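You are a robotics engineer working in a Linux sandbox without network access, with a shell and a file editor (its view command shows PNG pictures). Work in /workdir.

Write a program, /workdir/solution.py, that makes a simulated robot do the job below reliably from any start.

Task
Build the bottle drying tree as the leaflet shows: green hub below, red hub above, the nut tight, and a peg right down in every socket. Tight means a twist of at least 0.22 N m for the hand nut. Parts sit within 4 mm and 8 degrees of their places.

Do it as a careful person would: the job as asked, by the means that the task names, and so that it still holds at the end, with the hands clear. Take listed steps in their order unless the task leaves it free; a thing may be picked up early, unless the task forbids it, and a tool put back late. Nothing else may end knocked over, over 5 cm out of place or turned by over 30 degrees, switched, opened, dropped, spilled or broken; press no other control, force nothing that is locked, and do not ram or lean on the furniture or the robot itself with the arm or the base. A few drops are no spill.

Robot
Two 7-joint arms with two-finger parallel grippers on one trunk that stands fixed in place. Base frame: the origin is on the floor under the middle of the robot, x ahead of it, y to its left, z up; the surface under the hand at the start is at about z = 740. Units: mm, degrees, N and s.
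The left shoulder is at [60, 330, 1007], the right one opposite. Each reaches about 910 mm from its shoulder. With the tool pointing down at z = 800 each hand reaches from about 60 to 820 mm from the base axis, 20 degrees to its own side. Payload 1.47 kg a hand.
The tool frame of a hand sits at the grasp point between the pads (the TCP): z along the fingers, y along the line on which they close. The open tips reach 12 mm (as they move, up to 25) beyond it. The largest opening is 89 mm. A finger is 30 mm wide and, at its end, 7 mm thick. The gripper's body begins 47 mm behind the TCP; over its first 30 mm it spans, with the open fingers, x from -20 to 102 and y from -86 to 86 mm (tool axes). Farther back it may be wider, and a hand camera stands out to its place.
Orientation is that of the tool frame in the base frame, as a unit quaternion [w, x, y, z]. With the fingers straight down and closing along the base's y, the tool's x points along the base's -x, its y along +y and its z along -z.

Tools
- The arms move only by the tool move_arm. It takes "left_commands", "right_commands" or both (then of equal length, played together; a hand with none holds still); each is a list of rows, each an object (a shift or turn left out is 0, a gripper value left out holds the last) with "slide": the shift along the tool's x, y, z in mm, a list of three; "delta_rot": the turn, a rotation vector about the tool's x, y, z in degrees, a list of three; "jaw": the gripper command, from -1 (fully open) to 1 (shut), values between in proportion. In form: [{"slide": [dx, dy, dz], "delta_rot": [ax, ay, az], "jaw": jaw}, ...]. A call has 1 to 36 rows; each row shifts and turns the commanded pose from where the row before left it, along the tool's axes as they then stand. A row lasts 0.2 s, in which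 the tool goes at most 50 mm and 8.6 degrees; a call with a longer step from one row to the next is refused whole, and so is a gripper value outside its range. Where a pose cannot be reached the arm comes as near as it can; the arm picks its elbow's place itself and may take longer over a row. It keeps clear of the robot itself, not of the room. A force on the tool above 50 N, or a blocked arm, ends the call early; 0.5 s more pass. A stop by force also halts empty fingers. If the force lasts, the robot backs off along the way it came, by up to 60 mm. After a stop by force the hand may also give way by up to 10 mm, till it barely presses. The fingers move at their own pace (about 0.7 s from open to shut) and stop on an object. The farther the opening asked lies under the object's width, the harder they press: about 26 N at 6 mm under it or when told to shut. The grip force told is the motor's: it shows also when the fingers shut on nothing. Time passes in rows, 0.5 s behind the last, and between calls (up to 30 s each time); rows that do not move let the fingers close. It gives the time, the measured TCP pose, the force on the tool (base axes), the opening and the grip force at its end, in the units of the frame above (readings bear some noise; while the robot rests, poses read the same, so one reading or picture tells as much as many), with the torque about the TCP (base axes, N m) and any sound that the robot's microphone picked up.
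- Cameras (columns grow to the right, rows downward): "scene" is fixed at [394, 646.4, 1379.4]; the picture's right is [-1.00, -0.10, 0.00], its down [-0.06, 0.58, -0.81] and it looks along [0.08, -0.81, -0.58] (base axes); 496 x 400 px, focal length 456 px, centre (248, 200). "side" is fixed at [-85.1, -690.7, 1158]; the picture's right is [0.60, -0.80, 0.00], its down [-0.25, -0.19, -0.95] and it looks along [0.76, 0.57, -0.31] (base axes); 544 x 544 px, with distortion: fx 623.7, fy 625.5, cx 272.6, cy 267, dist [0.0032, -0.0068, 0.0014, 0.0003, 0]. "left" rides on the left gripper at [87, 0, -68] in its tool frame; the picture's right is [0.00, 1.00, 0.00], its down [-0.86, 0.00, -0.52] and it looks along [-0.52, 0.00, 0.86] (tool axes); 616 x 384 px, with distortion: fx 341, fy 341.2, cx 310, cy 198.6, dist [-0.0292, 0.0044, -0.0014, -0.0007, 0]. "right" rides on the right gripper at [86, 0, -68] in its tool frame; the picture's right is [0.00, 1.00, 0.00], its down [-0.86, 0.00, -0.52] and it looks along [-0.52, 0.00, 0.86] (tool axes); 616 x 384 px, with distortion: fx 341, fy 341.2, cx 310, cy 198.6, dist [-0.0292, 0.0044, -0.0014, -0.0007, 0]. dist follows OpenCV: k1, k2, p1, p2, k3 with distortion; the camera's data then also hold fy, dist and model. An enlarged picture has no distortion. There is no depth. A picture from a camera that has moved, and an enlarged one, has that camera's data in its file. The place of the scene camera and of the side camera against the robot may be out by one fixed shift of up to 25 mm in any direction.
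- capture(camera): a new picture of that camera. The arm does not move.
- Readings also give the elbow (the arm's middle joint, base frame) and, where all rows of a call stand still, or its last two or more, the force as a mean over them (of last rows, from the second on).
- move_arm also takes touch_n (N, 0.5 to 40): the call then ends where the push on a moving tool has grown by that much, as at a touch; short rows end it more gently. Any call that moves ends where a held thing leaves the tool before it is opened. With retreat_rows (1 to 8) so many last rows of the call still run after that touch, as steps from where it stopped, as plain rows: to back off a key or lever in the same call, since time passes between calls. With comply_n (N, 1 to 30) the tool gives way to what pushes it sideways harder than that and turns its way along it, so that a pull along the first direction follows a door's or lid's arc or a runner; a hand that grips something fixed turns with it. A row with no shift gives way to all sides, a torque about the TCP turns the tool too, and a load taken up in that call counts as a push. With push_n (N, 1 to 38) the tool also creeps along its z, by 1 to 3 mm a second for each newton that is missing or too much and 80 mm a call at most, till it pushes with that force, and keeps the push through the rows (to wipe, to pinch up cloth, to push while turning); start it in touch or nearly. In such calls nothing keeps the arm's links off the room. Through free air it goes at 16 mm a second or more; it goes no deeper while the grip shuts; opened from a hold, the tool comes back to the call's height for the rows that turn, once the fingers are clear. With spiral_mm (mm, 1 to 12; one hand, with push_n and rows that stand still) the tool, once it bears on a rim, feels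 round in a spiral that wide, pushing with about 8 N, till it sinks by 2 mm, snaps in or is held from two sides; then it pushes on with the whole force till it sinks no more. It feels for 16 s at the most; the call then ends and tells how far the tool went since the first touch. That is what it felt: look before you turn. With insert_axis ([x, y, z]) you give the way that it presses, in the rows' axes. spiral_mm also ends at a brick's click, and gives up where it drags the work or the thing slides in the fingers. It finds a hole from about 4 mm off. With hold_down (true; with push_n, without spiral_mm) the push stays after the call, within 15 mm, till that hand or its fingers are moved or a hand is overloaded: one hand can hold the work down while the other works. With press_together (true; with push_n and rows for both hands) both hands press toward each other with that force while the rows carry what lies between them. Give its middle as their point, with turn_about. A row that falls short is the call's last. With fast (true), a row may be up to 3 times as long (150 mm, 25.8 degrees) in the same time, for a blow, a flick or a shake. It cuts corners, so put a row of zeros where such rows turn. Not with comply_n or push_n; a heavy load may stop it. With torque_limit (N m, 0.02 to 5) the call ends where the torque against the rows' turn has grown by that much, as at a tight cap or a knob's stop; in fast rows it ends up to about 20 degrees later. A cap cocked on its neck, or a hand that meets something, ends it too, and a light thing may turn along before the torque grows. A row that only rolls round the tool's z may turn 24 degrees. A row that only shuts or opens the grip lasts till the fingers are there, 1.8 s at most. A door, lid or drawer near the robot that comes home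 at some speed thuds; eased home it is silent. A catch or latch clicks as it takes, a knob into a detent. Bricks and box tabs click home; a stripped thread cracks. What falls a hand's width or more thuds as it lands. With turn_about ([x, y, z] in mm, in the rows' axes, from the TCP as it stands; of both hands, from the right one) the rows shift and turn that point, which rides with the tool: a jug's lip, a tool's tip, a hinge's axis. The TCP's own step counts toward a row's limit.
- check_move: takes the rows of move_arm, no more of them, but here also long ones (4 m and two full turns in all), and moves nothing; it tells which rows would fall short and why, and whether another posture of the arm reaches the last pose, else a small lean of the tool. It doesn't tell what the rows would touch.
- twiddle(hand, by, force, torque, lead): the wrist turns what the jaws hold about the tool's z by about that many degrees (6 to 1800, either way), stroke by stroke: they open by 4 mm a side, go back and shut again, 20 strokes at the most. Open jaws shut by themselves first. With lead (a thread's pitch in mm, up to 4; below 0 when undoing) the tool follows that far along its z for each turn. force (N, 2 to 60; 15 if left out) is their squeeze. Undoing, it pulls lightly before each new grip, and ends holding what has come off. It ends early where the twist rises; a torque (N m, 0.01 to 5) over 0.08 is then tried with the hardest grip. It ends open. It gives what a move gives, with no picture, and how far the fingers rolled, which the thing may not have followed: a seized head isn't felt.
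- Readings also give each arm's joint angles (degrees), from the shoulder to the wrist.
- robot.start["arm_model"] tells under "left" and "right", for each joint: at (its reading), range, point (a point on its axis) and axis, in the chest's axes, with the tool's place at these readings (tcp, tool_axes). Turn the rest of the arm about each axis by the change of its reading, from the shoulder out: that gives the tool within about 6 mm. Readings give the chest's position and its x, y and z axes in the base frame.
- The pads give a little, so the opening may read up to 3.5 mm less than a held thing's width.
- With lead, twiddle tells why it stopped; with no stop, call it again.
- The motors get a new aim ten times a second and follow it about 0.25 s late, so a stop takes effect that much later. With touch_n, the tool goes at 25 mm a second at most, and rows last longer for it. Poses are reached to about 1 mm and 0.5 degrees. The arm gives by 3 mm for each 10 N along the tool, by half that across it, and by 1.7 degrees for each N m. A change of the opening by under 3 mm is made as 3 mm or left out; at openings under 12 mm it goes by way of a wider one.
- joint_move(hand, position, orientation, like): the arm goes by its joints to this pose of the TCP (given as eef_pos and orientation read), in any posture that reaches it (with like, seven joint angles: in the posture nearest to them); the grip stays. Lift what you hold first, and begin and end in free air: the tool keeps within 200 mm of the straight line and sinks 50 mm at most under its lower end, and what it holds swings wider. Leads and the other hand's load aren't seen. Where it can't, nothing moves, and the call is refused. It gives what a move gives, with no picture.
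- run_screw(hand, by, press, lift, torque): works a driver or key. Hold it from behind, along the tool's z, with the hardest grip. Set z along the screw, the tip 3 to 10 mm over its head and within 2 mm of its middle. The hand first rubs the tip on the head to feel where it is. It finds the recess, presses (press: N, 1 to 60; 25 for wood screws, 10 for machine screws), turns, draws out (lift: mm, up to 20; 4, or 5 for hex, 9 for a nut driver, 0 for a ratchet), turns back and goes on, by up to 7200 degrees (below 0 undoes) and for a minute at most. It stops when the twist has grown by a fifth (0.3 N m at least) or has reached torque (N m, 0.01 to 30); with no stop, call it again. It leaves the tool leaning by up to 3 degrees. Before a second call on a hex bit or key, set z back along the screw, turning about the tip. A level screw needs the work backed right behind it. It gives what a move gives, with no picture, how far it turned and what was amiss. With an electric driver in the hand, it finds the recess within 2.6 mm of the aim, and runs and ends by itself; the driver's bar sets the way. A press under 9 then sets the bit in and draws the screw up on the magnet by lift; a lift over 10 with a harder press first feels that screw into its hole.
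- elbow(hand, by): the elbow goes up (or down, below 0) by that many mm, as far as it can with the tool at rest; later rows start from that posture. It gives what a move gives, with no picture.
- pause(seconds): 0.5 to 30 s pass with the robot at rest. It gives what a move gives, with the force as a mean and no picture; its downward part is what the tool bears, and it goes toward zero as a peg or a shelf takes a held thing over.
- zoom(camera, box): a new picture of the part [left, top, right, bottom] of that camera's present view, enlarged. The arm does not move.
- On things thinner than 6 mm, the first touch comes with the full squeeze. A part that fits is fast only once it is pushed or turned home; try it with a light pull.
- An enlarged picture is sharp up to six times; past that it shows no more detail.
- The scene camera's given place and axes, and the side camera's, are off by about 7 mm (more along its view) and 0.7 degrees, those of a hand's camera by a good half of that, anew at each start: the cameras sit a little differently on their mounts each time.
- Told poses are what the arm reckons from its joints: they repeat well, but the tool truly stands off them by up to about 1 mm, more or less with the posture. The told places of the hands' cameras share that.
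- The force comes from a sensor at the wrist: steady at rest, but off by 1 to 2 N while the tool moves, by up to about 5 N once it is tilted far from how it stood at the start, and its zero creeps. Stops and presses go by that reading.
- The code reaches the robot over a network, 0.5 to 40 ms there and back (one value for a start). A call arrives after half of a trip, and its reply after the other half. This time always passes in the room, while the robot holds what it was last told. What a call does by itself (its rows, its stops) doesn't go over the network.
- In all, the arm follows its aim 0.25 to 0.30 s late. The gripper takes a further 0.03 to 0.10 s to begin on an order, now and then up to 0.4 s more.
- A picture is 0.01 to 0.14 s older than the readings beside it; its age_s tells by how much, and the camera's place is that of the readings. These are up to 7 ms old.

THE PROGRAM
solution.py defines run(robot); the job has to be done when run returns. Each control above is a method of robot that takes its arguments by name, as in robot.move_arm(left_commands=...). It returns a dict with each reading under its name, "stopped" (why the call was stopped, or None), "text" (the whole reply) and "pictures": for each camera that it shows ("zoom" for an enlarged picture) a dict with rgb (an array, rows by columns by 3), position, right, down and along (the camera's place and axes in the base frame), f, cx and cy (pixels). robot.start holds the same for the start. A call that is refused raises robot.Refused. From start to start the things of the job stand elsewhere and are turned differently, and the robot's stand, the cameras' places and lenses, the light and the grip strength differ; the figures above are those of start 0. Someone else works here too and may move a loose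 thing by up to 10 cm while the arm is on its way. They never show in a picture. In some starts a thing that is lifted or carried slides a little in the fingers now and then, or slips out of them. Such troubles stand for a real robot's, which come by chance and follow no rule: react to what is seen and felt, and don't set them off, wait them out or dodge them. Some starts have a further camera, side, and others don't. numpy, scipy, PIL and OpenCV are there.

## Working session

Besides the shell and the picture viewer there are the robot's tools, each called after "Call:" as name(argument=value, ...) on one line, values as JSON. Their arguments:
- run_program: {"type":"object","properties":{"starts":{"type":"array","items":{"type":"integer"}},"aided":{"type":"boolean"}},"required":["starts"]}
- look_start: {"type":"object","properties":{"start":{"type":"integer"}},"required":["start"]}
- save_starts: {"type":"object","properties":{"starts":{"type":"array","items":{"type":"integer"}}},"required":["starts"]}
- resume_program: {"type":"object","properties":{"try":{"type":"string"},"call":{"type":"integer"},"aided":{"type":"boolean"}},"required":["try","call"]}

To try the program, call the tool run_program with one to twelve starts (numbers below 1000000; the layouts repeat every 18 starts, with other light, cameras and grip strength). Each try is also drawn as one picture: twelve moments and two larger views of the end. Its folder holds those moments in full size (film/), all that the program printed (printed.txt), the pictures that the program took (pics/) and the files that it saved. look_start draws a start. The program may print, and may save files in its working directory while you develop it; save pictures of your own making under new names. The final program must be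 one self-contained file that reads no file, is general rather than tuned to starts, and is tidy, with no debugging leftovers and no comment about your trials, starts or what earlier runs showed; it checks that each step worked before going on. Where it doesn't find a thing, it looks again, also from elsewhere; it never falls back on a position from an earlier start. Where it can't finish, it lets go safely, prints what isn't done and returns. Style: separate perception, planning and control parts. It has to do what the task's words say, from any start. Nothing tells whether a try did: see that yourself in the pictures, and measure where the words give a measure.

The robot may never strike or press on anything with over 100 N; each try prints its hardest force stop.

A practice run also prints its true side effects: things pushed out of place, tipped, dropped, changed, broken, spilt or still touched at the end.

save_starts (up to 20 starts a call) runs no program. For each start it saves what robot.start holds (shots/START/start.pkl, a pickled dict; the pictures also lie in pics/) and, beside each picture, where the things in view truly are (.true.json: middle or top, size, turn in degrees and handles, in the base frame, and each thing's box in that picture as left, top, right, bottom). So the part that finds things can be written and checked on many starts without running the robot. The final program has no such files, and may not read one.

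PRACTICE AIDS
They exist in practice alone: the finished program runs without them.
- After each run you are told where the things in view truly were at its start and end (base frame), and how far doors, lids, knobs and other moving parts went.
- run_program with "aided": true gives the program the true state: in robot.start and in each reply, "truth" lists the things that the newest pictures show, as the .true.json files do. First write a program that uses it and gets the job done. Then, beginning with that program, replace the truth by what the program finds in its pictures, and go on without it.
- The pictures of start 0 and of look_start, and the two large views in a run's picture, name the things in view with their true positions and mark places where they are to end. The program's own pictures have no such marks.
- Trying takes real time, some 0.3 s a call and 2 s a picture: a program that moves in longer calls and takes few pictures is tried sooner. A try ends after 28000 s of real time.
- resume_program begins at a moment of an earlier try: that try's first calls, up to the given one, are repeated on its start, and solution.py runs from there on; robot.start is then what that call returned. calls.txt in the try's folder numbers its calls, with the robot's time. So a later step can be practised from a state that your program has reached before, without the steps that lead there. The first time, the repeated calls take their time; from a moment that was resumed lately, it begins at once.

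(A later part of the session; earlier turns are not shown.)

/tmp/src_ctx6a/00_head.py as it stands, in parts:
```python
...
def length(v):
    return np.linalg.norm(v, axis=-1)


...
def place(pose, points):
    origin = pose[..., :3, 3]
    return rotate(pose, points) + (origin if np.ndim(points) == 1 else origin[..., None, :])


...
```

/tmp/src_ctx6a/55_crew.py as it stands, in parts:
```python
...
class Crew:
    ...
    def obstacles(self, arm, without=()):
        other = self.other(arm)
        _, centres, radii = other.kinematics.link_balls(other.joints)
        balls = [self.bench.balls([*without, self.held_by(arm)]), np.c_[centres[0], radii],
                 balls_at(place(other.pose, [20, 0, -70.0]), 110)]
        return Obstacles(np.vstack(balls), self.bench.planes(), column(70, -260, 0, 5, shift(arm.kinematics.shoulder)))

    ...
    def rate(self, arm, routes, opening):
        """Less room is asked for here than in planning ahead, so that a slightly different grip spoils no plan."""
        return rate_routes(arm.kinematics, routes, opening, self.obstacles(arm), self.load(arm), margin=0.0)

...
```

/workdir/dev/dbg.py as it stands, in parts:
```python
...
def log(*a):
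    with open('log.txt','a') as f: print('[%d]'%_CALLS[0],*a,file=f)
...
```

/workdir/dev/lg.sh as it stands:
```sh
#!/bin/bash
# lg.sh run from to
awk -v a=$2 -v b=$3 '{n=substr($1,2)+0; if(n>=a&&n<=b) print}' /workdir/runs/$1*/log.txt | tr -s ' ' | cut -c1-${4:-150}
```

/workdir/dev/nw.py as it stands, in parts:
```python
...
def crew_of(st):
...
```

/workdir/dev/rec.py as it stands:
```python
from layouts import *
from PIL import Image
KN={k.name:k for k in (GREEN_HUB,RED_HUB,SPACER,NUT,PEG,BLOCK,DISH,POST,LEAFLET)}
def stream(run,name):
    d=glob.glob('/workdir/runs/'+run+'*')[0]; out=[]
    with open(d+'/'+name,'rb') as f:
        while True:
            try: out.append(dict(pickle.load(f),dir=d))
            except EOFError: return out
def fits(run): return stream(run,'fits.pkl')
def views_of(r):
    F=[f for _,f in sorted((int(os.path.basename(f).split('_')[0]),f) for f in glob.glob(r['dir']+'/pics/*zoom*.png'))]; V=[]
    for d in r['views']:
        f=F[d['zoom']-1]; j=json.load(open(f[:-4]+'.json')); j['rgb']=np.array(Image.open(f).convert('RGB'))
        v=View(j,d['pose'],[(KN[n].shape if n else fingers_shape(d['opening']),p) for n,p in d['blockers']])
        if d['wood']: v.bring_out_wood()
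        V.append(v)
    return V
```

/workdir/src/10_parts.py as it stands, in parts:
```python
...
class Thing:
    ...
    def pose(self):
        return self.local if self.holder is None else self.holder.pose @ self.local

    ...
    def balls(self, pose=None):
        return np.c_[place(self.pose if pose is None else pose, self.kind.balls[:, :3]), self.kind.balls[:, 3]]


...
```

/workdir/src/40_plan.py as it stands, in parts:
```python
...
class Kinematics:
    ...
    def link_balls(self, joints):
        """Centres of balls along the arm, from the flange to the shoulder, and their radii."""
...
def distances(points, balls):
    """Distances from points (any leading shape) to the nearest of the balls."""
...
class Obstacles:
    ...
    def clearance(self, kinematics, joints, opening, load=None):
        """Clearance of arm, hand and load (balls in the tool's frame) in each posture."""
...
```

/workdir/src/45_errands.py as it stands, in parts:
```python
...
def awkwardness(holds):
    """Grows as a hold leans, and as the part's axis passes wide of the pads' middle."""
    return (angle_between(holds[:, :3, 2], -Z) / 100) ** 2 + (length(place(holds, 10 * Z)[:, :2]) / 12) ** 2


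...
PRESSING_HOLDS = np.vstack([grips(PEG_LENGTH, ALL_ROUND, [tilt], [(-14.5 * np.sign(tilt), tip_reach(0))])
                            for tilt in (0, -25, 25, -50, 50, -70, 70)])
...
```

Call:
run_program(starts=[54,55,57,59,61,65])

```text
start 54: the program ran to its end; ended at 1057 s after 773 calls; force stops 0; side effects: tree hub high on the floor; picture: runs/021_start54/film.png
truly, at the start (base frame, mm): drip dish middle [566.0, -75.0, 844.0], turned 75.0 degrees; green hub middle [377.0, 53.0, 770.0], turned -39.0 degrees; red hub middle [359.0, -238.0, 770.0], turned 151.0 degrees; spacer middle [571.0, 110.0, 760.0], turned -149.0 degrees; drying peg middle [527.0, 261.0, 805.0], turned -88.0 degrees; drying peg middle [606.0, 264.0, 805.0], turned -88.0 degrees; drying peg middle [528.0, 211.0, 805.0], turned -88.0 degrees; drying peg middle [608.0, 214.0, 805.0], turned -88.0 degrees; drying peg middle [412.0, -383.0, 805.0], turned -105.0 degrees; drying peg middle [490.0, -404.0, 805.0], turned -105.0 degrees; drying peg middle [399.0, -432.0, 805.0], turned -105.0 degrees; drying peg middle [477.0, -452.0, 805.0], turned -105.0 degrees; hand nut middle [502.0, -300.0, 751.0], turned 19.0 degrees; peg block middle [567.0, 238.0, 755.0], turned -88.0 degrees; peg block middle [444.0, -418.0, 755.0], turned -105.0 degrees
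truly, at the end (base frame, mm): drip dish middle [566.0, -75.0, 844.0], turned 75.0 degrees; green hub middle [566.0, -75.0, 804.0], turned 75.0 degrees; red hub middle [156.0, -102.0, 76.0], turned 138.0 degrees; spacer middle [566.0, -76.0, 854.0], turned -105.0 degrees; drying peg middle [527.0, 261.0, 805.0], turned -88.0 degrees; drying peg middle [606.0, 264.0, 805.0], turned -88.0 degrees; drying peg middle [528.0, 211.0, 805.0], turned -88.0 degrees; drying peg middle [608.0, 214.0, 805.0], turned -88.0 degrees; drying peg middle [412.0, -383.0, 805.0], turned -105.0 degrees; drying peg middle [490.0, -404.0, 805.0], turned -105.0 degrees; drying peg middle [399.0, -432.0, 805.0], turned -105.0 degrees; drying peg middle [477.0, -452.0, 805.0], turned -105.0 degrees; hand nut middle [502.0, -300.0, 751.0], turned 19.0 degrees; peg block middle [444.0, -418.0, 755.0], turned -105.0 degrees
Setback with the green hub on the post: injected drop of the green hub
Setback with the spacer on the post: injected drop of the spacer
Setback with the spacer on the post: there is no clear way for the right arm
Setback with the red hub on the post: injected drop of the red hub
Setback with the red hub on the post: the red hub is nowhere to be found
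Setback with the red hub on the post: the red hub is nowhere to be found
Setback with the red hub on the post: the red hub is nowhere to be found
Setback with the red hub on the post: the red hub is nowhere to be found
Not done: the red hub on the post; the nut tight; peg 1 in the green hub; peg 2 in the green hub; peg 3 in the green hub

start 55: the program ran to its end; ended at 2006 s after 1411 calls; force stops 0; side effects: none; picture: runs/021_start55/film.png
truly, at the start (base frame, mm): drip dish middle [450.0, -20.0, 844.0], turned -174.0 degrees; green hub middle [399.0, 290.0, 770.0], turned -149.0 degrees; red hub middle [309.0, -245.0, 770.0], turned -4.0 degrees; spacer middle [675.0, 243.0, 760.0], turned 136.0 degrees; drying peg middle [477.0, 214.0, 805.0], turned -83.0 degrees; drying peg middle [557.0, 224.0, 805.0], turned -83.0 degrees; drying peg middle [484.0, 164.0, 805.0], turned -83.0 degrees; drying peg middle [563.0, 175.0, 805.0], turned -83.0 degrees; drying peg middle [454.0, -300.0, 805.0], turned -136.0 degrees; drying peg middle [510.0, -358.0, 805.0], turned -136.0 degrees; drying peg middle [418.0, -335.0, 805.0], turned -136.0 degrees; drying peg middle [474.0, -393.0, 805.0], turned -136.0 degrees; hand nut middle [473.0, -214.0, 751.0], turned -85.0 degrees; peg block middle [520.0, 194.0, 755.0], turned -83.0 degrees; peg block middle [464.0, -347.0, 755.0], turned -136.0 degrees; leaflet middle [713.0, -356.0, 873.0], turned -113.0 degrees
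truly, at the end (base frame, mm): drip dish middle [450.0, -20.0, 844.0], turned -174.0 degrees; green hub middle [449.0, -20.0, 804.0], turned -84.0 degrees; red hub middle [450.0, -20.0, 904.0], turned -84.0 degrees; spacer middle [450.0, -19.0, 854.0], turned 97.0 degrees; drying peg middle [488.0, 27.0, 833.0], turned -47.0 degrees; drying peg middle [412.0, -67.0, 833.0], turned 100.0 degrees; drying peg middle [485.0, 164.0, 805.0], turned -82.0 degrees; drying peg middle [562.0, 175.0, 805.0], turned -83.0 degrees; drying peg middle [453.0, -300.0, 805.0], turned -136.0 degrees; drying peg middle [509.0, -357.0, 805.0], turned -136.0 degrees; drying peg middle [418.0, -335.0, 805.0], turned -136.0 degrees; drying peg middle [402.0, 17.0, 834.0], turned -84.0 degrees; hand nut middle [450.0, -20.0, 945.0], turned 156.0 degrees; peg block middle [464.0, -346.0, 755.0], turned -136.0 degrees
Setback with the green hub on the post: injected drop of the green hub
Setback with the spacer on the post: the spacer is not where it was
Setback with the red hub on the post: injected drop of the red hub
Setback with the nut tight: injected drop of the nut
The nut took a twist of 0.32 N m.
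Setback with peg 2 in the green hub: injected drop of the peg
Setback with peg 3 in the green hub: injected drop of the peg
The drying tree is built.

start 57: the program ran to its end; ended at 948 s after 653 calls; force stops 0; side effects: none; picture: runs/021_start57/film.png
truly, at the start (base frame, mm): drip dish middle [600.0, 21.0, 844.0], turned -91.0 degrees; green hub middle [438.0, 209.0, 770.0], turned -49.0 degrees; red hub middle [530.0, -159.0, 770.0], turned -3.0 degrees; spacer middle [730.0, 233.0, 760.0], turned -165.0 degrees; drying peg middle [488.0, 360.0, 805.0], turned -103.0 degrees; drying peg middle [566.0, 343.0, 805.0], turned -103.0 degrees; drying peg middle [477.0, 312.0, 805.0], turned -103.0 degrees; drying peg middle [556.0, 294.0, 805.0], turned -103.0 degrees; drying peg middle [586.0, -307.0, 805.0], turned -99.0 degrees; drying peg middle [665.0, -320.0, 805.0], turned -99.0 degrees; drying peg middle [578.0, -356.0, 805.0], turned -99.0 degrees; drying peg middle [657.0, -369.0, 805.0], turned -99.0 degrees; hand nut middle [667.0, -131.0, 751.0], turned -11.0 degrees; peg block middle [522.0, 327.0, 755.0], turned -103.0 degrees; peg block middle [621.0, -338.0, 755.0], turned -99.0 degrees
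truly, at the end (base frame, mm): drip dish middle [600.0, 22.0, 844.0], turned -91.0 degrees; green hub middle [600.0, 21.0, 804.0], turned -91.0 degrees; red hub middle [436.0, -203.0, 770.0], turned -132.0 degrees; spacer middle [600.0, 21.0, 854.0], turned -179.0 degrees; drying peg middle [488.0, 360.0, 805.0], turned -103.0 degrees; drying peg middle [566.0, 343.0, 805.0], turned -103.0 degrees; drying peg middle [477.0, 312.0, 805.0], turned -103.0 degrees; drying peg middle [556.0, 294.0, 805.0], turned -103.0 degrees; drying peg middle [586.0, -307.0, 805.0], turned -99.0 degrees; drying peg middle [665.0, -320.0, 805.0], turned -99.0 degrees; drying peg middle [578.0, -356.0, 805.0], turned -99.0 degrees; drying peg middle [657.0, -369.0, 805.0], turned -99.0 degrees; hand nut middle [667.0, -131.0, 751.0], turned -11.0 degrees; peg block middle [522.0, 327.0, 755.0], turned -103.0 degrees
Setback with the green hub on the post: injected drop of the green hub
Setback with the spacer on the post: injected drop of the spacer
Setback with the red hub on the post: injected drop of the red hub
Setback with the red hub on the post: no hand can get at the red hub
Setback with the red hub on the post: no hand can get at the red hub
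Setback with the red hub on the post: no hand can get at the red hub
Setback with the red hub on the post: no hand can get at the red hub
Not done: the red hub on the post; the nut tight; peg 1 in the green hub; peg 2 in the green hub; peg 3 in the green hub

start 59: the program ran to its end; ended at 546 s after 345 calls; force stops 0; side effects: none; picture: runs/021_start59/film.png
truly, at the start (base frame, mm): drip dish middle [595.0, -83.0, 844.0], turned 31.0 degrees; green hub middle [393.0, 35.0, 770.0], turned -40.0 degrees; red hub middle [474.0, -302.0, 770.0], turned 76.0 degrees; spacer middle [443.0, 212.0, 760.0], turned 66.0 degrees; drying peg middle [580.0, 189.0, 805.0], turned -99.0 degrees; drying peg middle [659.0, 177.0, 805.0], turned -99.0 degrees; drying peg middle [572.0, 140.0, 805.0], turned -99.0 degrees; drying peg middle [651.0, 127.0, 805.0], turned -99.0 degrees; drying peg middle [552.0, -473.0, 805.0], turned -110.0 degrees; drying peg middle [628.0, -501.0, 805.0], turned -110.0 degrees; drying peg middle [535.0, -520.0, 805.0], turned -110.0 degrees; drying peg middle [611.0, -548.0, 805.0], turned -110.0 degrees; hand nut middle [581.0, -334.0, 751.0], turned 119.0 degrees; peg block middle [615.0, 158.0, 755.0], turned -99.0 degrees; peg block middle [581.0, -511.0, 755.0], turned -110.0 degrees
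truly, at the end (base frame, mm): drip dish middle [595.0, -83.0, 844.0], turned 31.0 degrees; green hub middle [656.0, -50.0, 782.0], turned -62.0 degrees; red hub middle [474.0, -302.0, 770.0], turned 76.0 degrees; spacer middle [443.0, 212.0, 760.0], turned 66.0 degrees; drying peg middle [580.0, 189.0, 805.0], turned -99.0 degrees; drying peg middle [659.0, 177.0, 805.0], turned -99.0 degrees; drying peg middle [572.0, 140.0, 805.0], turned -99.0 degrees; drying peg middle [651.0, 127.0, 805.0], turned -99.0 degrees; drying peg middle [552.0, -473.0, 805.0], turned -110.0 degrees; drying peg middle [628.0, -501.0, 805.0], turned -110.0 degrees; drying peg middle [535.0, -520.0, 805.0], turned -110.0 degrees; drying peg middle [611.0, -548.0, 805.0], turned -110.0 degrees; hand nut middle [581.0, -334.0, 751.0], turned 119.0 degrees
Setback with the green hub on the post: injected drop of the green hub
Setback with the green hub on the post: no hand can get at the green hub
Setback with the green hub on the post: no hand can get at the green hub
Setback with the green hub on the post: no hand can get at the green hub
Setback with the green hub on the post: no hand can get at the green hub
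Not done: the green hub on the post; the spacer on the post; the red hub on the post; the nut tight; peg 1 in the green hub; peg 2 in the green hub; peg 3 in the green hub

start 61: the program ran to its end; ended at 1649 s after 1221 calls; force stops 0; side effects: none; picture: runs/021_start61/film.png
truly, at the start (base frame, mm): drip dish middle [381.0, 20.0, 844.0], turned 88.0 degrees; green hub middle [422.0, 256.0, 770.0], turned -131.0 degrees; red hub middle [434.0, -247.0, 770.0], turned -156.0 degrees; spacer middle [608.0, -24.0, 760.0], turned 108.0 degrees; drying peg middle [523.0, 252.0, 805.0], turned -79.0 degrees; drying peg middle [602.0, 267.0, 805.0], turned -79.0 degrees; drying peg middle [533.0, 203.0, 805.0], turned -79.0 degrees; drying peg middle [611.0, 218.0, 805.0], turned -79.0 degrees; drying peg middle [469.0, -399.0, 805.0], turned -87.0 degrees; drying peg middle [549.0, -395.0, 805.0], turned -87.0 degrees; drying peg middle [471.0, -449.0, 805.0], turned -87.0 degrees; drying peg middle [551.0, -445.0, 805.0], turned -87.0 degrees; hand nut middle [544.0, -267.0, 751.0], turned 155.0 degrees; peg block middle [510.0, -422.0, 755.0], turned -87.0 degrees; leaflet middle [748.0, -370.0, 873.0], turned -110.0 degrees; peg block middle [567.0, 235.0, 755.0], turned -79.0 degrees
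truly, at the end (base frame, mm): drip dish middle [381.0, 20.0, 844.0], turned 88.0 degrees; green hub middle [381.0, 20.0, 804.0], turned -3.0 degrees; red hub middle [381.0, 20.0, 904.0], turned 85.0 degrees; spacer middle [381.0, 20.0, 854.0], turned 87.0 degrees; drying peg middle [523.0, 252.0, 805.0], turned -79.0 degrees; drying peg middle [335.0, -19.0, 836.0], turned 89.0 degrees; drying peg middle [533.0, 203.0, 805.0], turned -79.0 degrees; drying peg middle [611.0, 218.0, 805.0], turned -79.0 degrees; drying peg middle [469.0, -399.0, 805.0], turned -87.0 degrees; drying peg middle [549.0, -395.0, 805.0], turned -87.0 degrees; drying peg middle [471.0, -449.0, 805.0], turned -87.0 degrees; drying peg middle [551.0, -445.0, 805.0], turned -87.0 degrees; hand nut middle [381.0, 20.0, 945.0], turned 142.0 degrees; peg block middle [510.0, -422.0, 755.0], turned -87.0 degrees
Setback with the green hub on the post: injected drop of the green hub
Setback with the spacer on the post: injected drop of the spacer
Setback with the red hub on the post: injected drop of the red hub
Setback with the nut tight: injected drop of the nut
The nut took a twist of 0.33 N m.
Setback with peg 1 in the green hub: there is no clear way for the left arm
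Setback with peg 1 in the green hub: there is no clear way for the left arm
Setback with peg 1 in the green hub: there is no clear way for the left arm
Setback with peg 1 in the green hub: there is no clear way for the left arm
Setback with peg 1 in the green hub: there is no clear way for the left arm
Not done: peg 1 in the green hub; peg 2 in the green hub; peg 3 in the green hub

start 65: the program ran to its end; ended at 1595 s after 958 calls; force stops 0; side effects: none; picture: runs/021_start65/film.png
truly, at the start (base frame, mm): drip dish middle [571.0, -35.0, 844.0], turned -73.0 degrees; green hub middle [395.0, 135.0, 770.0], turned 71.0 degrees; red hub middle [457.0, -322.0, 770.0], turned 80.0 degrees; spacer middle [607.0, 280.0, 760.0], turned -32.0 degrees; drying peg middle [371.0, 287.0, 805.0], turned -57.0 degrees; drying peg middle [438.0, 330.0, 805.0], turned -57.0 degrees; drying peg middle [398.0, 245.0, 805.0], turned -57.0 degrees; drying peg middle [465.0, 288.0, 805.0], turned -57.0 degrees; drying peg middle [570.0, -291.0, 805.0], turned -77.0 degrees; drying peg middle [648.0, -273.0, 805.0], turned -77.0 degrees; drying peg middle [581.0, -339.0, 805.0], turned -77.0 degrees; drying peg middle [659.0, -322.0, 805.0], turned -77.0 degrees; hand nut middle [710.0, -211.0, 751.0], turned 109.0 degrees; peg block middle [418.0, 287.0, 755.0], turned -57.0 degrees; peg block middle [615.0, -306.0, 755.0], turned -77.0 degrees
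truly, at the end (base frame, mm): drip dish middle [571.0, -35.0, 844.0], turned -73.0 degrees; green hub middle [380.0, 70.0, 770.0], turned 0.0 degrees; red hub middle [457.0, -322.0, 770.0], turned 80.0 degrees; spacer middle [607.0, 280.0, 760.0], turned -32.0 degrees; drying peg middle [371.0, 287.0, 805.0], turned -57.0 degrees; drying peg middle [438.0, 330.0, 805.0], turned -57.0 degrees; drying peg middle [398.0, 245.0, 805.0], turned -57.0 degrees; drying peg middle [465.0, 288.0, 805.0], turned -57.0 degrees; drying peg middle [570.0, -291.0, 805.0], turned -77.0 degrees; drying peg middle [648.0, -273.0, 805.0], turned -77.0 degrees; drying peg middle [581.0, -339.0, 805.0], turned -77.0 degrees; drying peg middle [659.0, -322.0, 805.0], turned -77.0 degrees; hand nut middle [719.0, -224.0, 751.0], turned 77.0 degrees; peg block middle [418.0, 287.0, 755.0], turned -57.0 degrees
Setback with the green hub on the post: injected drop of the green hub
Setback with the green hub on the post: the green hub is nowhere to be found
Setback with the green hub on the post: the green hub is nowhere to be found
Setback with the green hub on the post: the green hub is nowhere to be found
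Setback with the green hub on the post: the green hub is nowhere to be found
Not done: the green hub on the post; the spacer on the post; the red hub on the post; the nut tight; peg 1 in the green hub; peg 2 in the green hub; peg 3 in the green hub
```

```bash
cd /workdir; grep -n -E "INJECT|SETBACK|enter failed" runs/021_start61/log.txt | tail -14 | cut -c1-140; n=$(grep "INJECT slide" runs/021_start61/log.txt | tr -d '[]' | cut -d' ' -f1); dev/lg.sh 021_start61 $n $((n+125)) 140; cat dev/nw.py
```

```text
480:[1198] SETBACK joint_move was refused: it found no way there; nothing moved
482:[1199] SETBACK joint_move was refused: it found no way there; nothing moved
484:[1201] SETBACK joint_move was refused: it found no way there; nothing moved
486:[1203] SETBACK joint_move was refused: it found no way there; nothing moved
488:[1204] SETBACK joint_move was refused: it found no way there; nothing moved
490:[1205] SETBACK joint_move was refused: it found no way there; nothing moved
492:[1207] SETBACK joint_move was refused: it found no way there; nothing moved
494:[1209] SETBACK joint_move was refused: it found no way there; nothing moved
496:[1210] SETBACK joint_move was refused: it found no way there; nothing moved
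498:[1211] SETBACK joint_move was refused: it found no way there; nothing moved
500:[1213] SETBACK joint_move was refused: it found no way there; nothing moved
502:[1215] SETBACK joint_move was refused: it found no way there; nothing moved
504:[1215] SETBACK there is no clear way for the left arm
505:[1215]    enter failed: feasible 91 of 126 now clear 13.7
[926] INJECT slide, truly [-25.3 -0.07 104.43 0.51 165.17 0.32]
[926] > take_bearings left peg[345. 10. 818.] green hub[381. 20. 774.]
[934] fit 158 peg sup 0.38 at [-47.25 0.65 113.54] yaw 179.5 op 11.2 d [-0.02 0.69 -0.13 0.06 -0.39 -0. ]
[934] fit 159 peg sup 0.83 at [-30.09 -0.3 110.68] yaw 179.6 op 11.2 d [ 0.65 -4.97 8.96 9.87 0.44 0. ]
[934] fit 160 green hub sup 0.84 at [380.57 20.27 773.88] yaw 177.1 op 11.2 d [ 0.14 -0.02 -0.11 -0.01 -0. 0.06]
[944] feed to 21.0 -> 21.3 F [ 0.3 -0.29 0.05] off [-0.31 -0.12 21.3 -0.23 -0.06 -0.24] op 11.2
[953] feed to -8.0 -> 13.0 F [0.03 0.13 4.06] off [-0.2 -0.16 13.03 -0.23 -0.06 -0.24] op 11.2
[965] feed to 1.0 -> 0.6 F [-1.16 0.74 5.98] off [-0.78 -0.28 0.57 -0.21 0.45 -0.25] op 11.2
[973] feed to -4.0 -> -4.8 F [-0.99 0.84 6.2 ] off [-0.84 -0.34 -4.84 -0.18 0.24 -0.15] op 11.2
[973] > let_go left peg[369. 9. 785.]
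[976] > height_in peg[366. 7. 788.] peg[366. 7. 788.]
[982] fit 161 peg sup 0.91 at [364.84 6.1 790.43] yaw 107.6 op 28.9 d [ 0.04 -0.05 2.72 1.25 1.8 -0. ]
[982] < height_in 2.72
[982] > press_home peg[365. 6. 790.] peg[366. 7. 788.]
[994] SETBACK joint_move was refused: it found no way there; nothing moved
[994] REFUSED joint_move was refused: it found no way there; nothing moved
[995] SETBACK joint_move was refused: it found no way there; nothing moved
[995] REFUSED joint_move was refused: it found no way there; nothing moved
[997] SETBACK joint_move was refused: it found no way there; nothing moved
[997] REFUSED joint_move was refused: it found no way there; nothing moved
[999] SETBACK joint_move was refused: it found no way there; nothing moved
[999] REFUSED joint_move was refused: it found no way there; nothing moved
[1000] SETBACK joint_move was refused: it found no way there; nothing moved
[1000] REFUSED joint_move was refused: it found no way there; nothing moved
[1001] SETBACK joint_move was refused: it found no way there; nothing moved
[1001] REFUSED joint_move was refused: it found no way there; nothing moved
[1003] SETBACK joint_move was refused: it found no way there; nothing moved
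[1003] REFUSED joint_move was refused: it found no way there; nothing moved
[1005] SETBACK joint_move was refused: it found no way there; nothing moved
[1005] REFUSED joint_move was refused: it found no way there; nothing moved
[1006] SETBACK joint_move was refused: it found no way there; nothing moved
[1006] REFUSED joint_move was refused: it found no way there; nothing moved
[1007] SETBACK joint_move was refused: it found no way there; nothing moved
[1007] REFUSED joint_move was refused: it found no way there; nothing moved
[1009] SETBACK joint_move was refused: it found no way there; nothing moved
[1009] REFUSED joint_move was refused: it found no way there; nothing moved
[1011] SETBACK joint_move was refused: it found no way there; nothing moved
[1011] REFUSED joint_move was refused: it found no way there; nothing moved
[1011] SETBACK there is no clear way for the left arm
[1011] enter failed: feasible 91 of 126 now clear 13.0
[1011] > survey 
[1019] fit 162 dish sup 0.71 at [381. 20.19 740.05] yaw -5.0 op 88.9 d [-22.22 -46.71 0.05 0. 0. -0. ]
[1020] fit 163 block sup 0.99 at [568.19 234.63 739.94] yaw -79.2 op 88.9 d [-4.72 -2.51 -0.06 0.02 -0. -0.01]
[1022] fit 164 block sup 0.98 at [ 510.48 -422.67 739.94] yaw -87.3 op 88.9 d [ 0.6 -1.55 -0.06 0.02 0. -0.01]
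[1022] > inspect_tree 
[1027] fit 165 red hub sup 0.93 at [380.98 19.99 873.87] yaw 84.9 op 88.9 d [-0.75 -0.32 -0.18 -0.01 -0. -0.04]
[1027] > height_in peg[366. 5. 791.] peg[367. 7. 789.]
[1033] fit 166 peg sup 0.91 at [365.73 5.56 790.69] yaw -138.0 op 88.9 d [-0.04 -0.01 2.5 1.02 -1.96 -0. ]
[1033] < height_in 2.50
[1033] > press_home peg[366. 6. 791.] peg[367. 7. 789.]
[1045] SETBACK joint_move was refused: it found no way there; nothing moved
[1045] REFUSED joint_move was refused: it found no way there; nothing moved
[1046] SETBACK joint_move was refused: it found no way there; nothing moved
[1046] REFUSED joint_move was refused: it found no way there; nothing moved
[1048] SETBACK joint_move was refused: it found no way there; nothing moved
[1048] REFUSED joint_move was refused: it found no way there; nothing moved
[1050] SETBACK joint_move was refused: it found no way there; nothing moved
[1050] REFUSED joint_move was refused: it found no way there; nothing moved
[1051] SETBACK joint_move was refused: it found no way there; nothing moved
[1051] REFUSED joint_move was refused: it found no way there; nothing moved
from rec import *
import types
def crew_of(st):
    bench=Bench(); crew=Crew.__new__(Crew); crew.bench=bench; crew.arms=[]
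    class A: pass
    for side,a in st['arms'].items():
        k=Kinematics.__new__(Kinematics); k.__dict__.update(a['kin']); o=A(); o.__dict__.update(a,side=side,kinematics=k); crew.arms.append(o)
    arms={a.side:a for a in crew.arms}
    T=[Thing(KN[n],l) for n,l,h,a in st['things']]
    for t,(n,l,h,a) in zip(T,st['things']): t.holder=arms[h] if isinstance(h,str) else None if h is None else T[h]; t.astray=a
    bench.things,bench.outline=T,st['outline']; return crew,arms
if __name__=='__main__':
  for st in stream(sys.argv[1],'noway.pkl'):
    crew,arms=crew_of(st); arm=arms[st['arm']]; ob=crew.obstacles(arm); k=arm.kinematics
    costs,post=crew.rate(arm,st['routes'],st['opening']); print(st['call'],st['arm'],np.sort(costs)[:6],st['routes'][:,0,:3,3].mean(0))
    for i in np.argsort(costs)[:5]:
        if np.isfinite(costs[i]):
            t=time.time(); p=next(joint_paths(k,arm.joints,post[i],arm.opening,ob,crew.load(arm)),None)
            print('  ',post[i].round(),ob.clearance(k,post[i],arm.opening,crew.load(arm)),ob.clearance(k,post[i],arm.opening),ob.hand_clearance(k.forward(post[i])[0],arm.opening),p and len(p),'%.1f'%(time.time()-t))
```

```bash
cd /workdir; grep -E "^(99[2-9]|100[0-9])\b" runs/021_start61/calls.txt | cut -c1-330 | head -8; cd dev; cat > /tmp/q6.py <<'E'
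import sys; sys.path.insert(0,'/workdir/dev')
from nw import *
st=stream('021_start61','noway.pkl')
for s in st: print(s['call'],end=' ')
st=[s for s in st if s['call']==1011][0]
crew,arms=crew_of(st); arm=arms['left']; k=arm.kinematics; ob=crew.obstacles(arm)
costs,post=crew.rate(arm,st['routes'],0); costs=costs+10*awkwardness(PRESSING_HOLDS)
print(arm.joints, arm.pose[:3,3],k.points)
for i in np.argsort(costs)[:12]:
    t,c,r=k.link_balls(post[i]); hand=place(t,[[0,0,0],[90,0,-85],[0,0,-100.]])
    print(i,'%.2f'%costs[i],post[i].round(),'clear',ob.clearance(k,post[i],0),'wrist',c[0,2].round(),'elbow',c[0,7].round(),'foot',(distances(c[0],ob.foot)-r).round(),'fold %.0f'%(length(hand[:,:,None]-c[:,None,4:]).min()-110))
E
python3 /tmp/q6.py; grep -c REFUSED ../runs/0{17,20,21}*/log.txt | grep -v ':0'
```

```text
992 1448.2 s joint_move
993 1449.7 s joint_move
994 1450.8 s joint_move
995 1451.6 s joint_move
996 1452.8 s joint_move
997 1453.6 s joint_move
998 1454.8 s joint_move
999 1455.6 s joint_move
1011 1062 1113 1164 1215 [ 75.4  16.6   0.4 102.5 -36.4  84.9  89. ] [311.7 -83.7 958.5] [[  60.07  329.99 1007.  ]
 [  60.07  329.99 1007.  ]
 [ -12.42  398.5  1282.5 ]
 [  28.07  370.09 1300.2 ]
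 [ 311.83  164.44 1322.5 ]
 [ 311.83  164.44 1322.5 ]
 [ 372.92  119.23 1225.5 ]]
11 1.75 [  81.   16.   -3.  110.  -35.   80. -126.] clear [0.22] wrist [ 150. -114. 1138.] elbow [  83.  202. 1275.] foot [388. 408. 337. 303. 277. 251. 188. 148.  58. -41.] fold 144
6 1.75 [ 81.  16.  -3. 110. -35.  80. 134.] clear [0.22] wrist [ 150. -114. 1138.] elbow [  83.  202. 1275.] foot [388. 408. 337. 303. 277. 251. 188. 148.  58. -41.] fold 135
12 1.75 [  81.   16.   -3.  110.  -35.   80. -106.] clear [0.22] wrist [ 150. -114. 1138.] elbow [  83.  202. 1275.] foot [388. 408. 337. 303. 277. 251. 188. 148.  58. -41.] fold 161
5 1.75 [ 81.  16.  -3. 110. -35.  80. 114.] clear [0.22] wrist [ 150. -114. 1138.] elbow [  83.  202. 1275.] foot [388. 408. 337. 303. 277. 251. 188. 148.  58. -41.] fold 157
13 1.75 [ 81.  16.  -3. 110. -35.  80. -86.] clear [0.22] wrist [ 150. -114. 1138.] elbow [  83.  202. 1275.] foot [388. 408. 337. 303. 277. 251. 188. 148.  58. -41.] fold 161
4 1.75 [ 81.  16.  -3. 110. -35.  80.  94.] clear [0.22] wrist [ 150. -114. 1138.] elbow [  83.  202. 1275.] foot [388. 408. 337. 303. 277. 251. 188. 148.  58. -41.] fold 161
14 1.75 [ 81.  16.  -3. 110. -35.  80. -66.] clear [0.22] wrist [ 150. -114. 1138.] elbow [  83.  202. 1275.] foot [388. 408. 337. 303. 277. 251. 188. 148.  58. -41.] fold 161
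3 1.75 [ 81.  16.  -3. 110. -35.  80.  74.] clear [0.22] wrist [ 150. -114. 1138.] elbow [  83.  202. 1275.] foot [388. 408. 337. 303. 277. 251. 188. 148.  58. -41.] fold 161
15 1.75 [ 81.  16.  -3. 110. -35.  80. -46.] clear [0.22] wrist [ 150. -114. 1138.] elbow [  83.  202. 1275.] foot [388. 408. 337. 303. 277. 251. 188. 148.  58. -41.] fold 161
2 1.75 [ 81.  16.  -3. 110. -35.  80.  54.] clear [0.22] wrist [ 150. -114. 1138.] elbow [  83.  202. 1275.] foot [388. 408. 337. 303. 277. 251. 188. 148.  58. -41.] fold 161
16 1.75 [ 81.  16.  -3. 110. -35.  80. -26.] clear [0.22] wrist [ 150. -114. 1138.] elbow [  83.  202. 1275.] foot [388. 408. 337. 303. 277. 251. 188. 148.  58. -41.] fold 161
1 1.75 [ 81.  16.  -3. 110. -35.  80.  34.] clear [0.22] wrist [ 150. -114. 1138.] elbow [  83.  202. 1275.] foot [388. 408. 337. 303. 277. 251. 188. 148.  58. -41.] fold 161
../runs/020_start52/log.txt:4
../runs/021_start54/log.txt:4
../runs/021_start55/log.txt:2
../runs/021_start61/log.txt:60
```

```bash
cd /workdir/dev; cat >> /tmp/q6.py <<'E'
t,c,r=k.link_balls(post[11]); D=length(c[0][:,None]-ob.balls[:,:3])-ob.balls[:,3]-r[:,None]; i,j=np.unravel_index(D.argmin(),D.shape); print(i,ob.balls[j],D.min())
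print(arms['right'].joints,arms['right'].pose[:3,3])
c2,p2=crew.rate(arms['right'],st['routes'],0); print(np.sort(c2+10*awkwardness(PRESSING_HOLDS))[:40:4]); print(np.sort(costs)[:60:4])
for run in ('020_start52','021_start54','021_start55'):
    L=[int(l.split(']')[0][1:]) for l in open(f'/workdir/runs/{run}/log.txt') if 'REFUSED' in l]
    for s in stream(run,'states.pkl'):
        if s['call'] in L: print(run,s['call'],*[(a['joints'].round(),a['pose'][:3,3].round()) for a in s['arms'].values()])
E
python3 /tmp/q6.py | tail -16 | sed 's/array//g' | tr -s ' '
```

```text
1 1.75 [ 81. 16. -3. 110. -35. 80. 34.] clear [0.22] wrist [ 150. -114. 1138.] elbow [ 83. 202. 1275.] foot [388. 408. 337. 303. 277. 251. 188. 148. 58. -41.] fold 161
1 [ 29.88 -206.53 1159.41 70. ] 10.216447291573957
[-68.7 -48.5 28.7 121.9 21.7 101.9 135.9] [ 319.8 -400.1 1130.5]
[inf inf inf inf inf inf inf inf inf inf]
[1.75 1.75 1.75 1.75 2.53 3.09 3.42 3.59 3.67 3.88 4.03 4.66 4.74 4.8 5.06]
020_start52 135 (([-68., -48., 29., 122., 21., 102., 136.]), ([ 320., 400., 1130.])) (([ 57., 42., -21., 100., -26., -8., -139.]), ([604., 167., 865.]))
020_start52 136 (([-68., -48., 29., 122., 21., 102., 136.]), ([ 320., 400., 1130.])) (([ 57., 42., -21., 100., -26., -8., -139.]), ([604., 167., 865.]))
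020_start52 138 (([-68., -48., 29., 122., 21., 102., 136.]), ([ 320., 400., 1130.])) (([ 59., 43., -16., 68., -12., 32., -100.]), ([614., 242., 997.]))
020_start52 140 (([-68., -48., 29., 122., 21., 102., 136.]), ([ 320., 400., 1130.])) (([ 38., 36., -9., 73., 13., 46., -45.]), ([683., 66., 989.]))
021_start54 353 (([-69., -48., 29., 122., 22., 102., 136.]), ([ 320., 400., 1130.])) (([ 94., 45., -46., 90., -25., 65., 47.]), ([497., 80., 912.]))
021_start54 355 (([-69., -48., 29., 122., 22., 102., 136.]), ([ 320., 400., 1130.])) (([112., 67., -63., 108., -36., 33., 116.]), ([511., 78., 830.]))
021_start54 357 (([-69., -48., 29., 122., 22., 102., 136.]), ([ 320., 400., 1130.])) (([119., 66., -65., 111., -36., 35., 123.]), ([470., 104., 848.]))
021_start54 359 (([-69., -48., 29., 122., 22., 102., 136.]), ([ 320., 400., 1130.])) (([122., 63., -68., 115., -38., 33., 122.]), ([473., 87., 872.]))
021_start54 359 (([-69., -48., 29., 122., 22., 102., 136.]), ([ 320., 400., 1130.])) (([122., 63., -68., 115., -38., 33., 122.]), ([473., 87., 872.]))
021_start55 186 (([-68., -48., 29., 122., 22., 102., 136.]), ([ 321., 400., 1130.])) (([ 96., 20., -13., 129., -77., 66., 146.]), ([314., 83., 859.]))
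021_start55 188 (([-68., -48., 29., 122., 22., 102., 136.]), ([ 321., 400., 1130.])) (([ 97., 18., -12., 129., -74., 69., 143.]), ([296., 90., 880.]))
```

View /workdir/runs/021_start61/film.png

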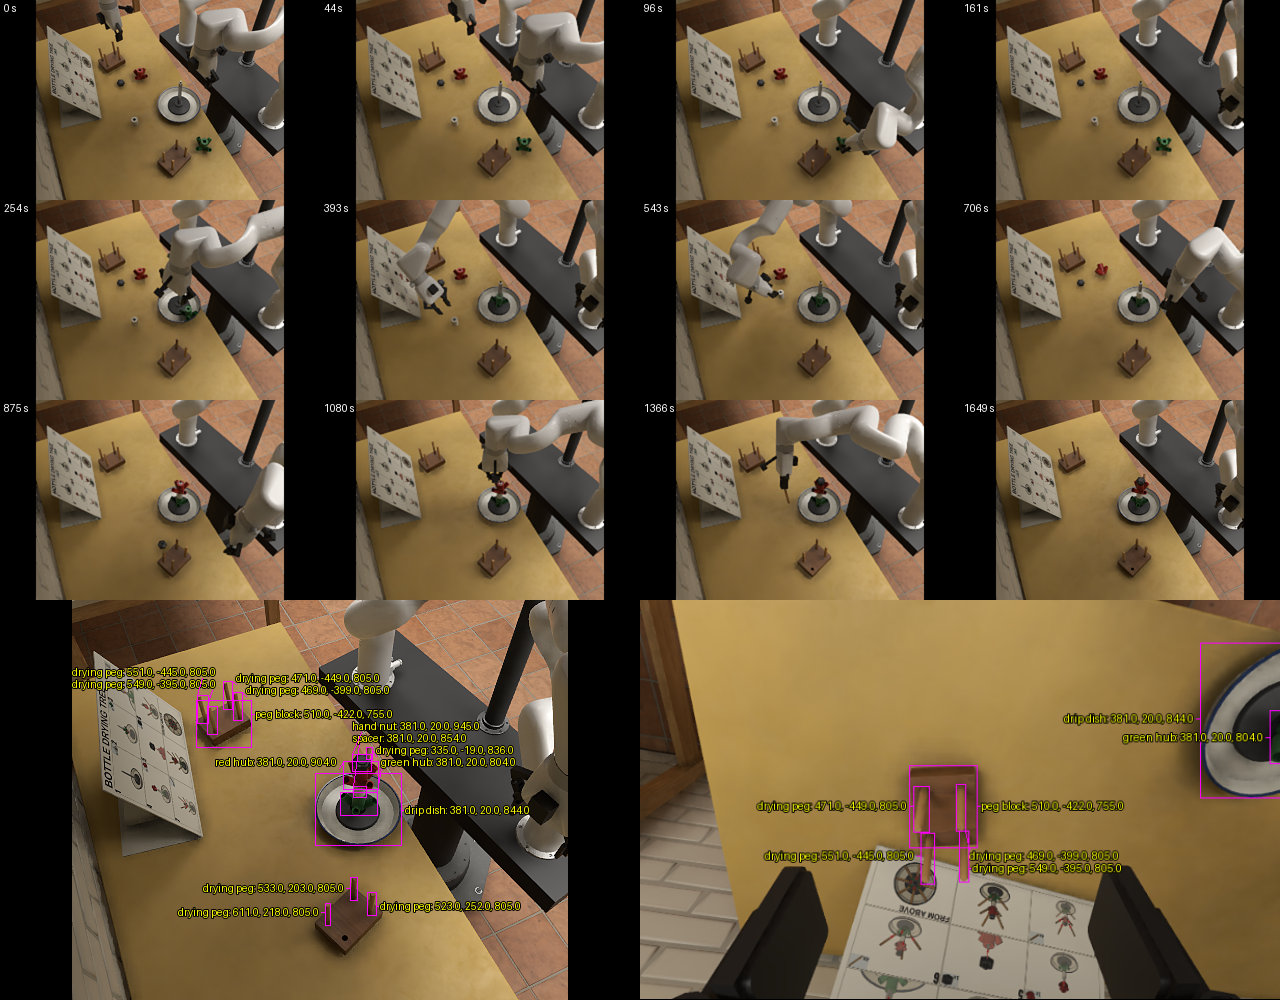

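```bash
cd /workdir; dev/lg.sh 021_start65 120 345 135 | grep -v "sup 0\.[0-3]"
```

```text
[120] fit 29 green hub sup 0.50 at [397.17 134.98 739.34] yaw 162.3 op 49.9 d [ 0.89 0.01 -0.08 -0.01 -0. 1.09]
[123] fit 30 green hub sup 0.49 at [397.14 135.34 739.12] yaw 158.6 op 49.9 d [ 0.14 -0.33 -0.22 0. -0.01 -3.64]
[125] > slide_on left green hub[397. 136. 799.] green hub[571. -34. 774.]
[130] INJECT drop green hub[582. -61. 964.]
[131] SOUND heard thud
[133] SETBACK injected drop of the green hub
[134] > let_go left green hub[582. -61. 964.]
[137] > lose green hub[582. -61. 964.]
[137] > survey 
[137] > lose green hub[582. -61. 964.]
[144] fit 31 dish sup 0.77 at [569.39 -34.04 739.89] yaw 18.5 op 88.8 d [-7.81 -6.3 -0.11 0.04 0.02 0. ]
[145] fit 32 block sup 0.96 at [417.48 288.03 739.84] yaw -57.2 op 88.8 d [-2.05 0.17 -0.16 -0. -0. -0. ]
[146] fit 33 spacer sup 1.00 at [606.74 280.16 739.95] yaw -32.0 op 88.8 d [-3.39 0.64 -0.05 -0. -0. 0.01]
[148] fit 34 block sup 0.88 at [ 616.26 -306.14 739.98] yaw -77.4 op 88.8 d [-1.29 -3.67 -0.02 0.02 -0. -0.06]
[149] fit 35 red hub sup 0.92 at [ 458.3 -322.12 739.92] yaw -9.6 op 88.8 d [-0.23 0.51 -0.08 -0. 0. -0.03]
[150] fit 36 nut sup 0.81 at [ 721.02 -223.37 739.94] yaw 17.0 op 88.8 d [ 1.29 2.24 -0.06 -0.01 0.01 27.55]
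[150] > track_down green hub[582. -61. 964.]
[150] > lose green hub[582. -61. 964.]
[150] > height_in green hub[582. -61. 964.] green hub[569. -34. 774.] 1.00 0.00
[154] > height_in green hub[582. -61. 964.] green hub[569. -34. 774.] 1.00 158.50
[161] tumbled 39 green hub sup 0.92 at [ 732.56 -182.02 785.79] yaw 25.9 op 88.8 axis [-0.36 0.75 -0.56]
[171] tumbled 40 green hub sup 0.78 at [ 732.46 -182.73 787.47] yaw 25.7 op 88.8 axis [-0.36 0.75 -0.56]
[171] > regain green hub[582. -61. 964.] [ 732.46 -182.73 787.47 -121.65 -27.75 14.79]
[174] > inspect_tree 
[178] fit 41 post sup 0.99 at [570.62 -34.07 932.26] yaw 18.8 op 88.8 d [ 1.17 -0.41 -0.24 -0.01 -0.02 0.32]
[181] > plan_relay 
[181] < plan_relay errand(3.41 right green hub[ 732. -183. 787.] tilt -97 to green hub[380. 70. 740.])
[181] > pick errand(3.41 right green hub[ 732. -183. 787.] tilt -97 to green hub[380. 70. 740.]) 60.00
[187] fit 42 green hub sup 0.95 at [ 732.54 -182.8 786.81] yaw -64.2 op 49.9 d [ 0.51 -0.02 0.29 -0.03 -0.18 -0.1 ]
[190] fit 43 green hub sup 0.93 at [ 732.58 -182.87 787. ] yaw -64.1 op 49.9 d [-0.09 -0.03 -0.17 0.04 0.03 -0.04]
[193] fit 44 green hub sup 0.93 at [ 732.49 -182.69 787.21] yaw -64.3 op 49.9 d [-0.31 -0.02 0.04 0.05 -0.03 0.1 ]
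[195] > set_down right green hub[ 733. -182. 846.] green hub[380. 70. 740.]
[199] > take_bearings right green hub[405. 69. 772.] 
[205] fit 45 green hub sup 0.52 at [60.2 0.21 8.12] yaw -13.0 op 31.5 d [ 0.35 -0.27 -1.76 0.67 0.18 -2.07]
[205] fit 46 green hub sup 0.95 at [60.21 -0.31 15.03] yaw -83.5 op 31.5 d [ 0.15 0.29 -1.27 -6.66 0.1 -6.54]
[211] feed to 6.0 -> 6.0 F [-0.01 0.33 0.04] off [-25.12 0.45 19.39 -0.23 56.95 -0.22] op 31.5
[213] stop: move_arm touch
[215] stop: move_arm touch
[216] feed to -10.0 -> 0.1 F [-0.2 0.35 1.21] off [-25.55 0.21 13.52 -0.15 56.99 -0.14] op 31.5
[216] > let_go right green hub[406. 70. 754.]
[219] > survey 
[219] > lose green hub[405. 70. 753.]
[227] fit 47 dish sup 0.76 at [569.19 -34.09 739.89] yaw 18.8 op 88.8 d [-8.04 -6.23 -0.11 0.04 0.02 0. ]
[228] fit 48 block sup 0.96 at [417.34 287.86 739.81] yaw -57.2 op 88.8 d [-2.91 0.56 -0.19 -0. -0. -0.02]
[229] fit 49 spacer sup 1.00 at [606.59 280.02 739.97] yaw -32.0 op 88.8 d [-4.29 -0.64 -0.03 -0. -0. 0.02]
[231] fit 50 block sup 0.86 at [ 616.07 -305.92 739.97] yaw -77.4 op 88.8 d [-0.67 -5.06 -0.03 0.02 0. -0.02]
[232] fit 51 red hub sup 0.89 at [ 458.28 -321.8 739.92] yaw -9.7 op 88.8 d [ 0.24 0.24 -0.08 -0. 0. -0.04]
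[233] fit 52 nut sup 0.85 at [ 720.83 -223.17 739.93] yaw 17.3 op 88.8 d [ 1.04 0.55 -0.07 -0. 0.01 0.3 ]
[233] > track_down green hub[405. 70. 753.]
[233] > lose green hub[405. 70. 753.]
[238] tumbled 53 green hub sup 0.95 at [405.76 69.49 753.05] yaw 90.0 op 88.8 axis [-0.85 -0. 0.53]
[251] tumbled 55 green hub sup 0.96 at [405.86 70.39 752.92] yaw -90.2 op 88.8 axis [-0.85 0. 0.53]
[264] tumbled 57 green hub sup 0.98 at [404.92 69.64 752.56] yaw 179.8 op 88.8 axis [-0.84 0. 0.53]
[280] tumbled 59 green hub sup 0.97 at [406.12 70.75 753.27] yaw -89.8 op 88.8 axis [-0.85 -0. 0.53]
[297] tumbled 61 green hub sup 0.97 at [406.97 70.46 752.73] yaw -89.9 op 88.8 axis [-0.85 -0. 0.53]
[313] tumbled 63 green hub sup 0.94 at [405.7 69. 754.11] yaw 90.0 op 88.8 axis [-0.85 0. 0.53]
[330] tumbled 65 green hub sup 0.96 at [407.94 69.73 753.89] yaw 90.1 op 88.8 axis [-0.85 -0. 0.53]
```

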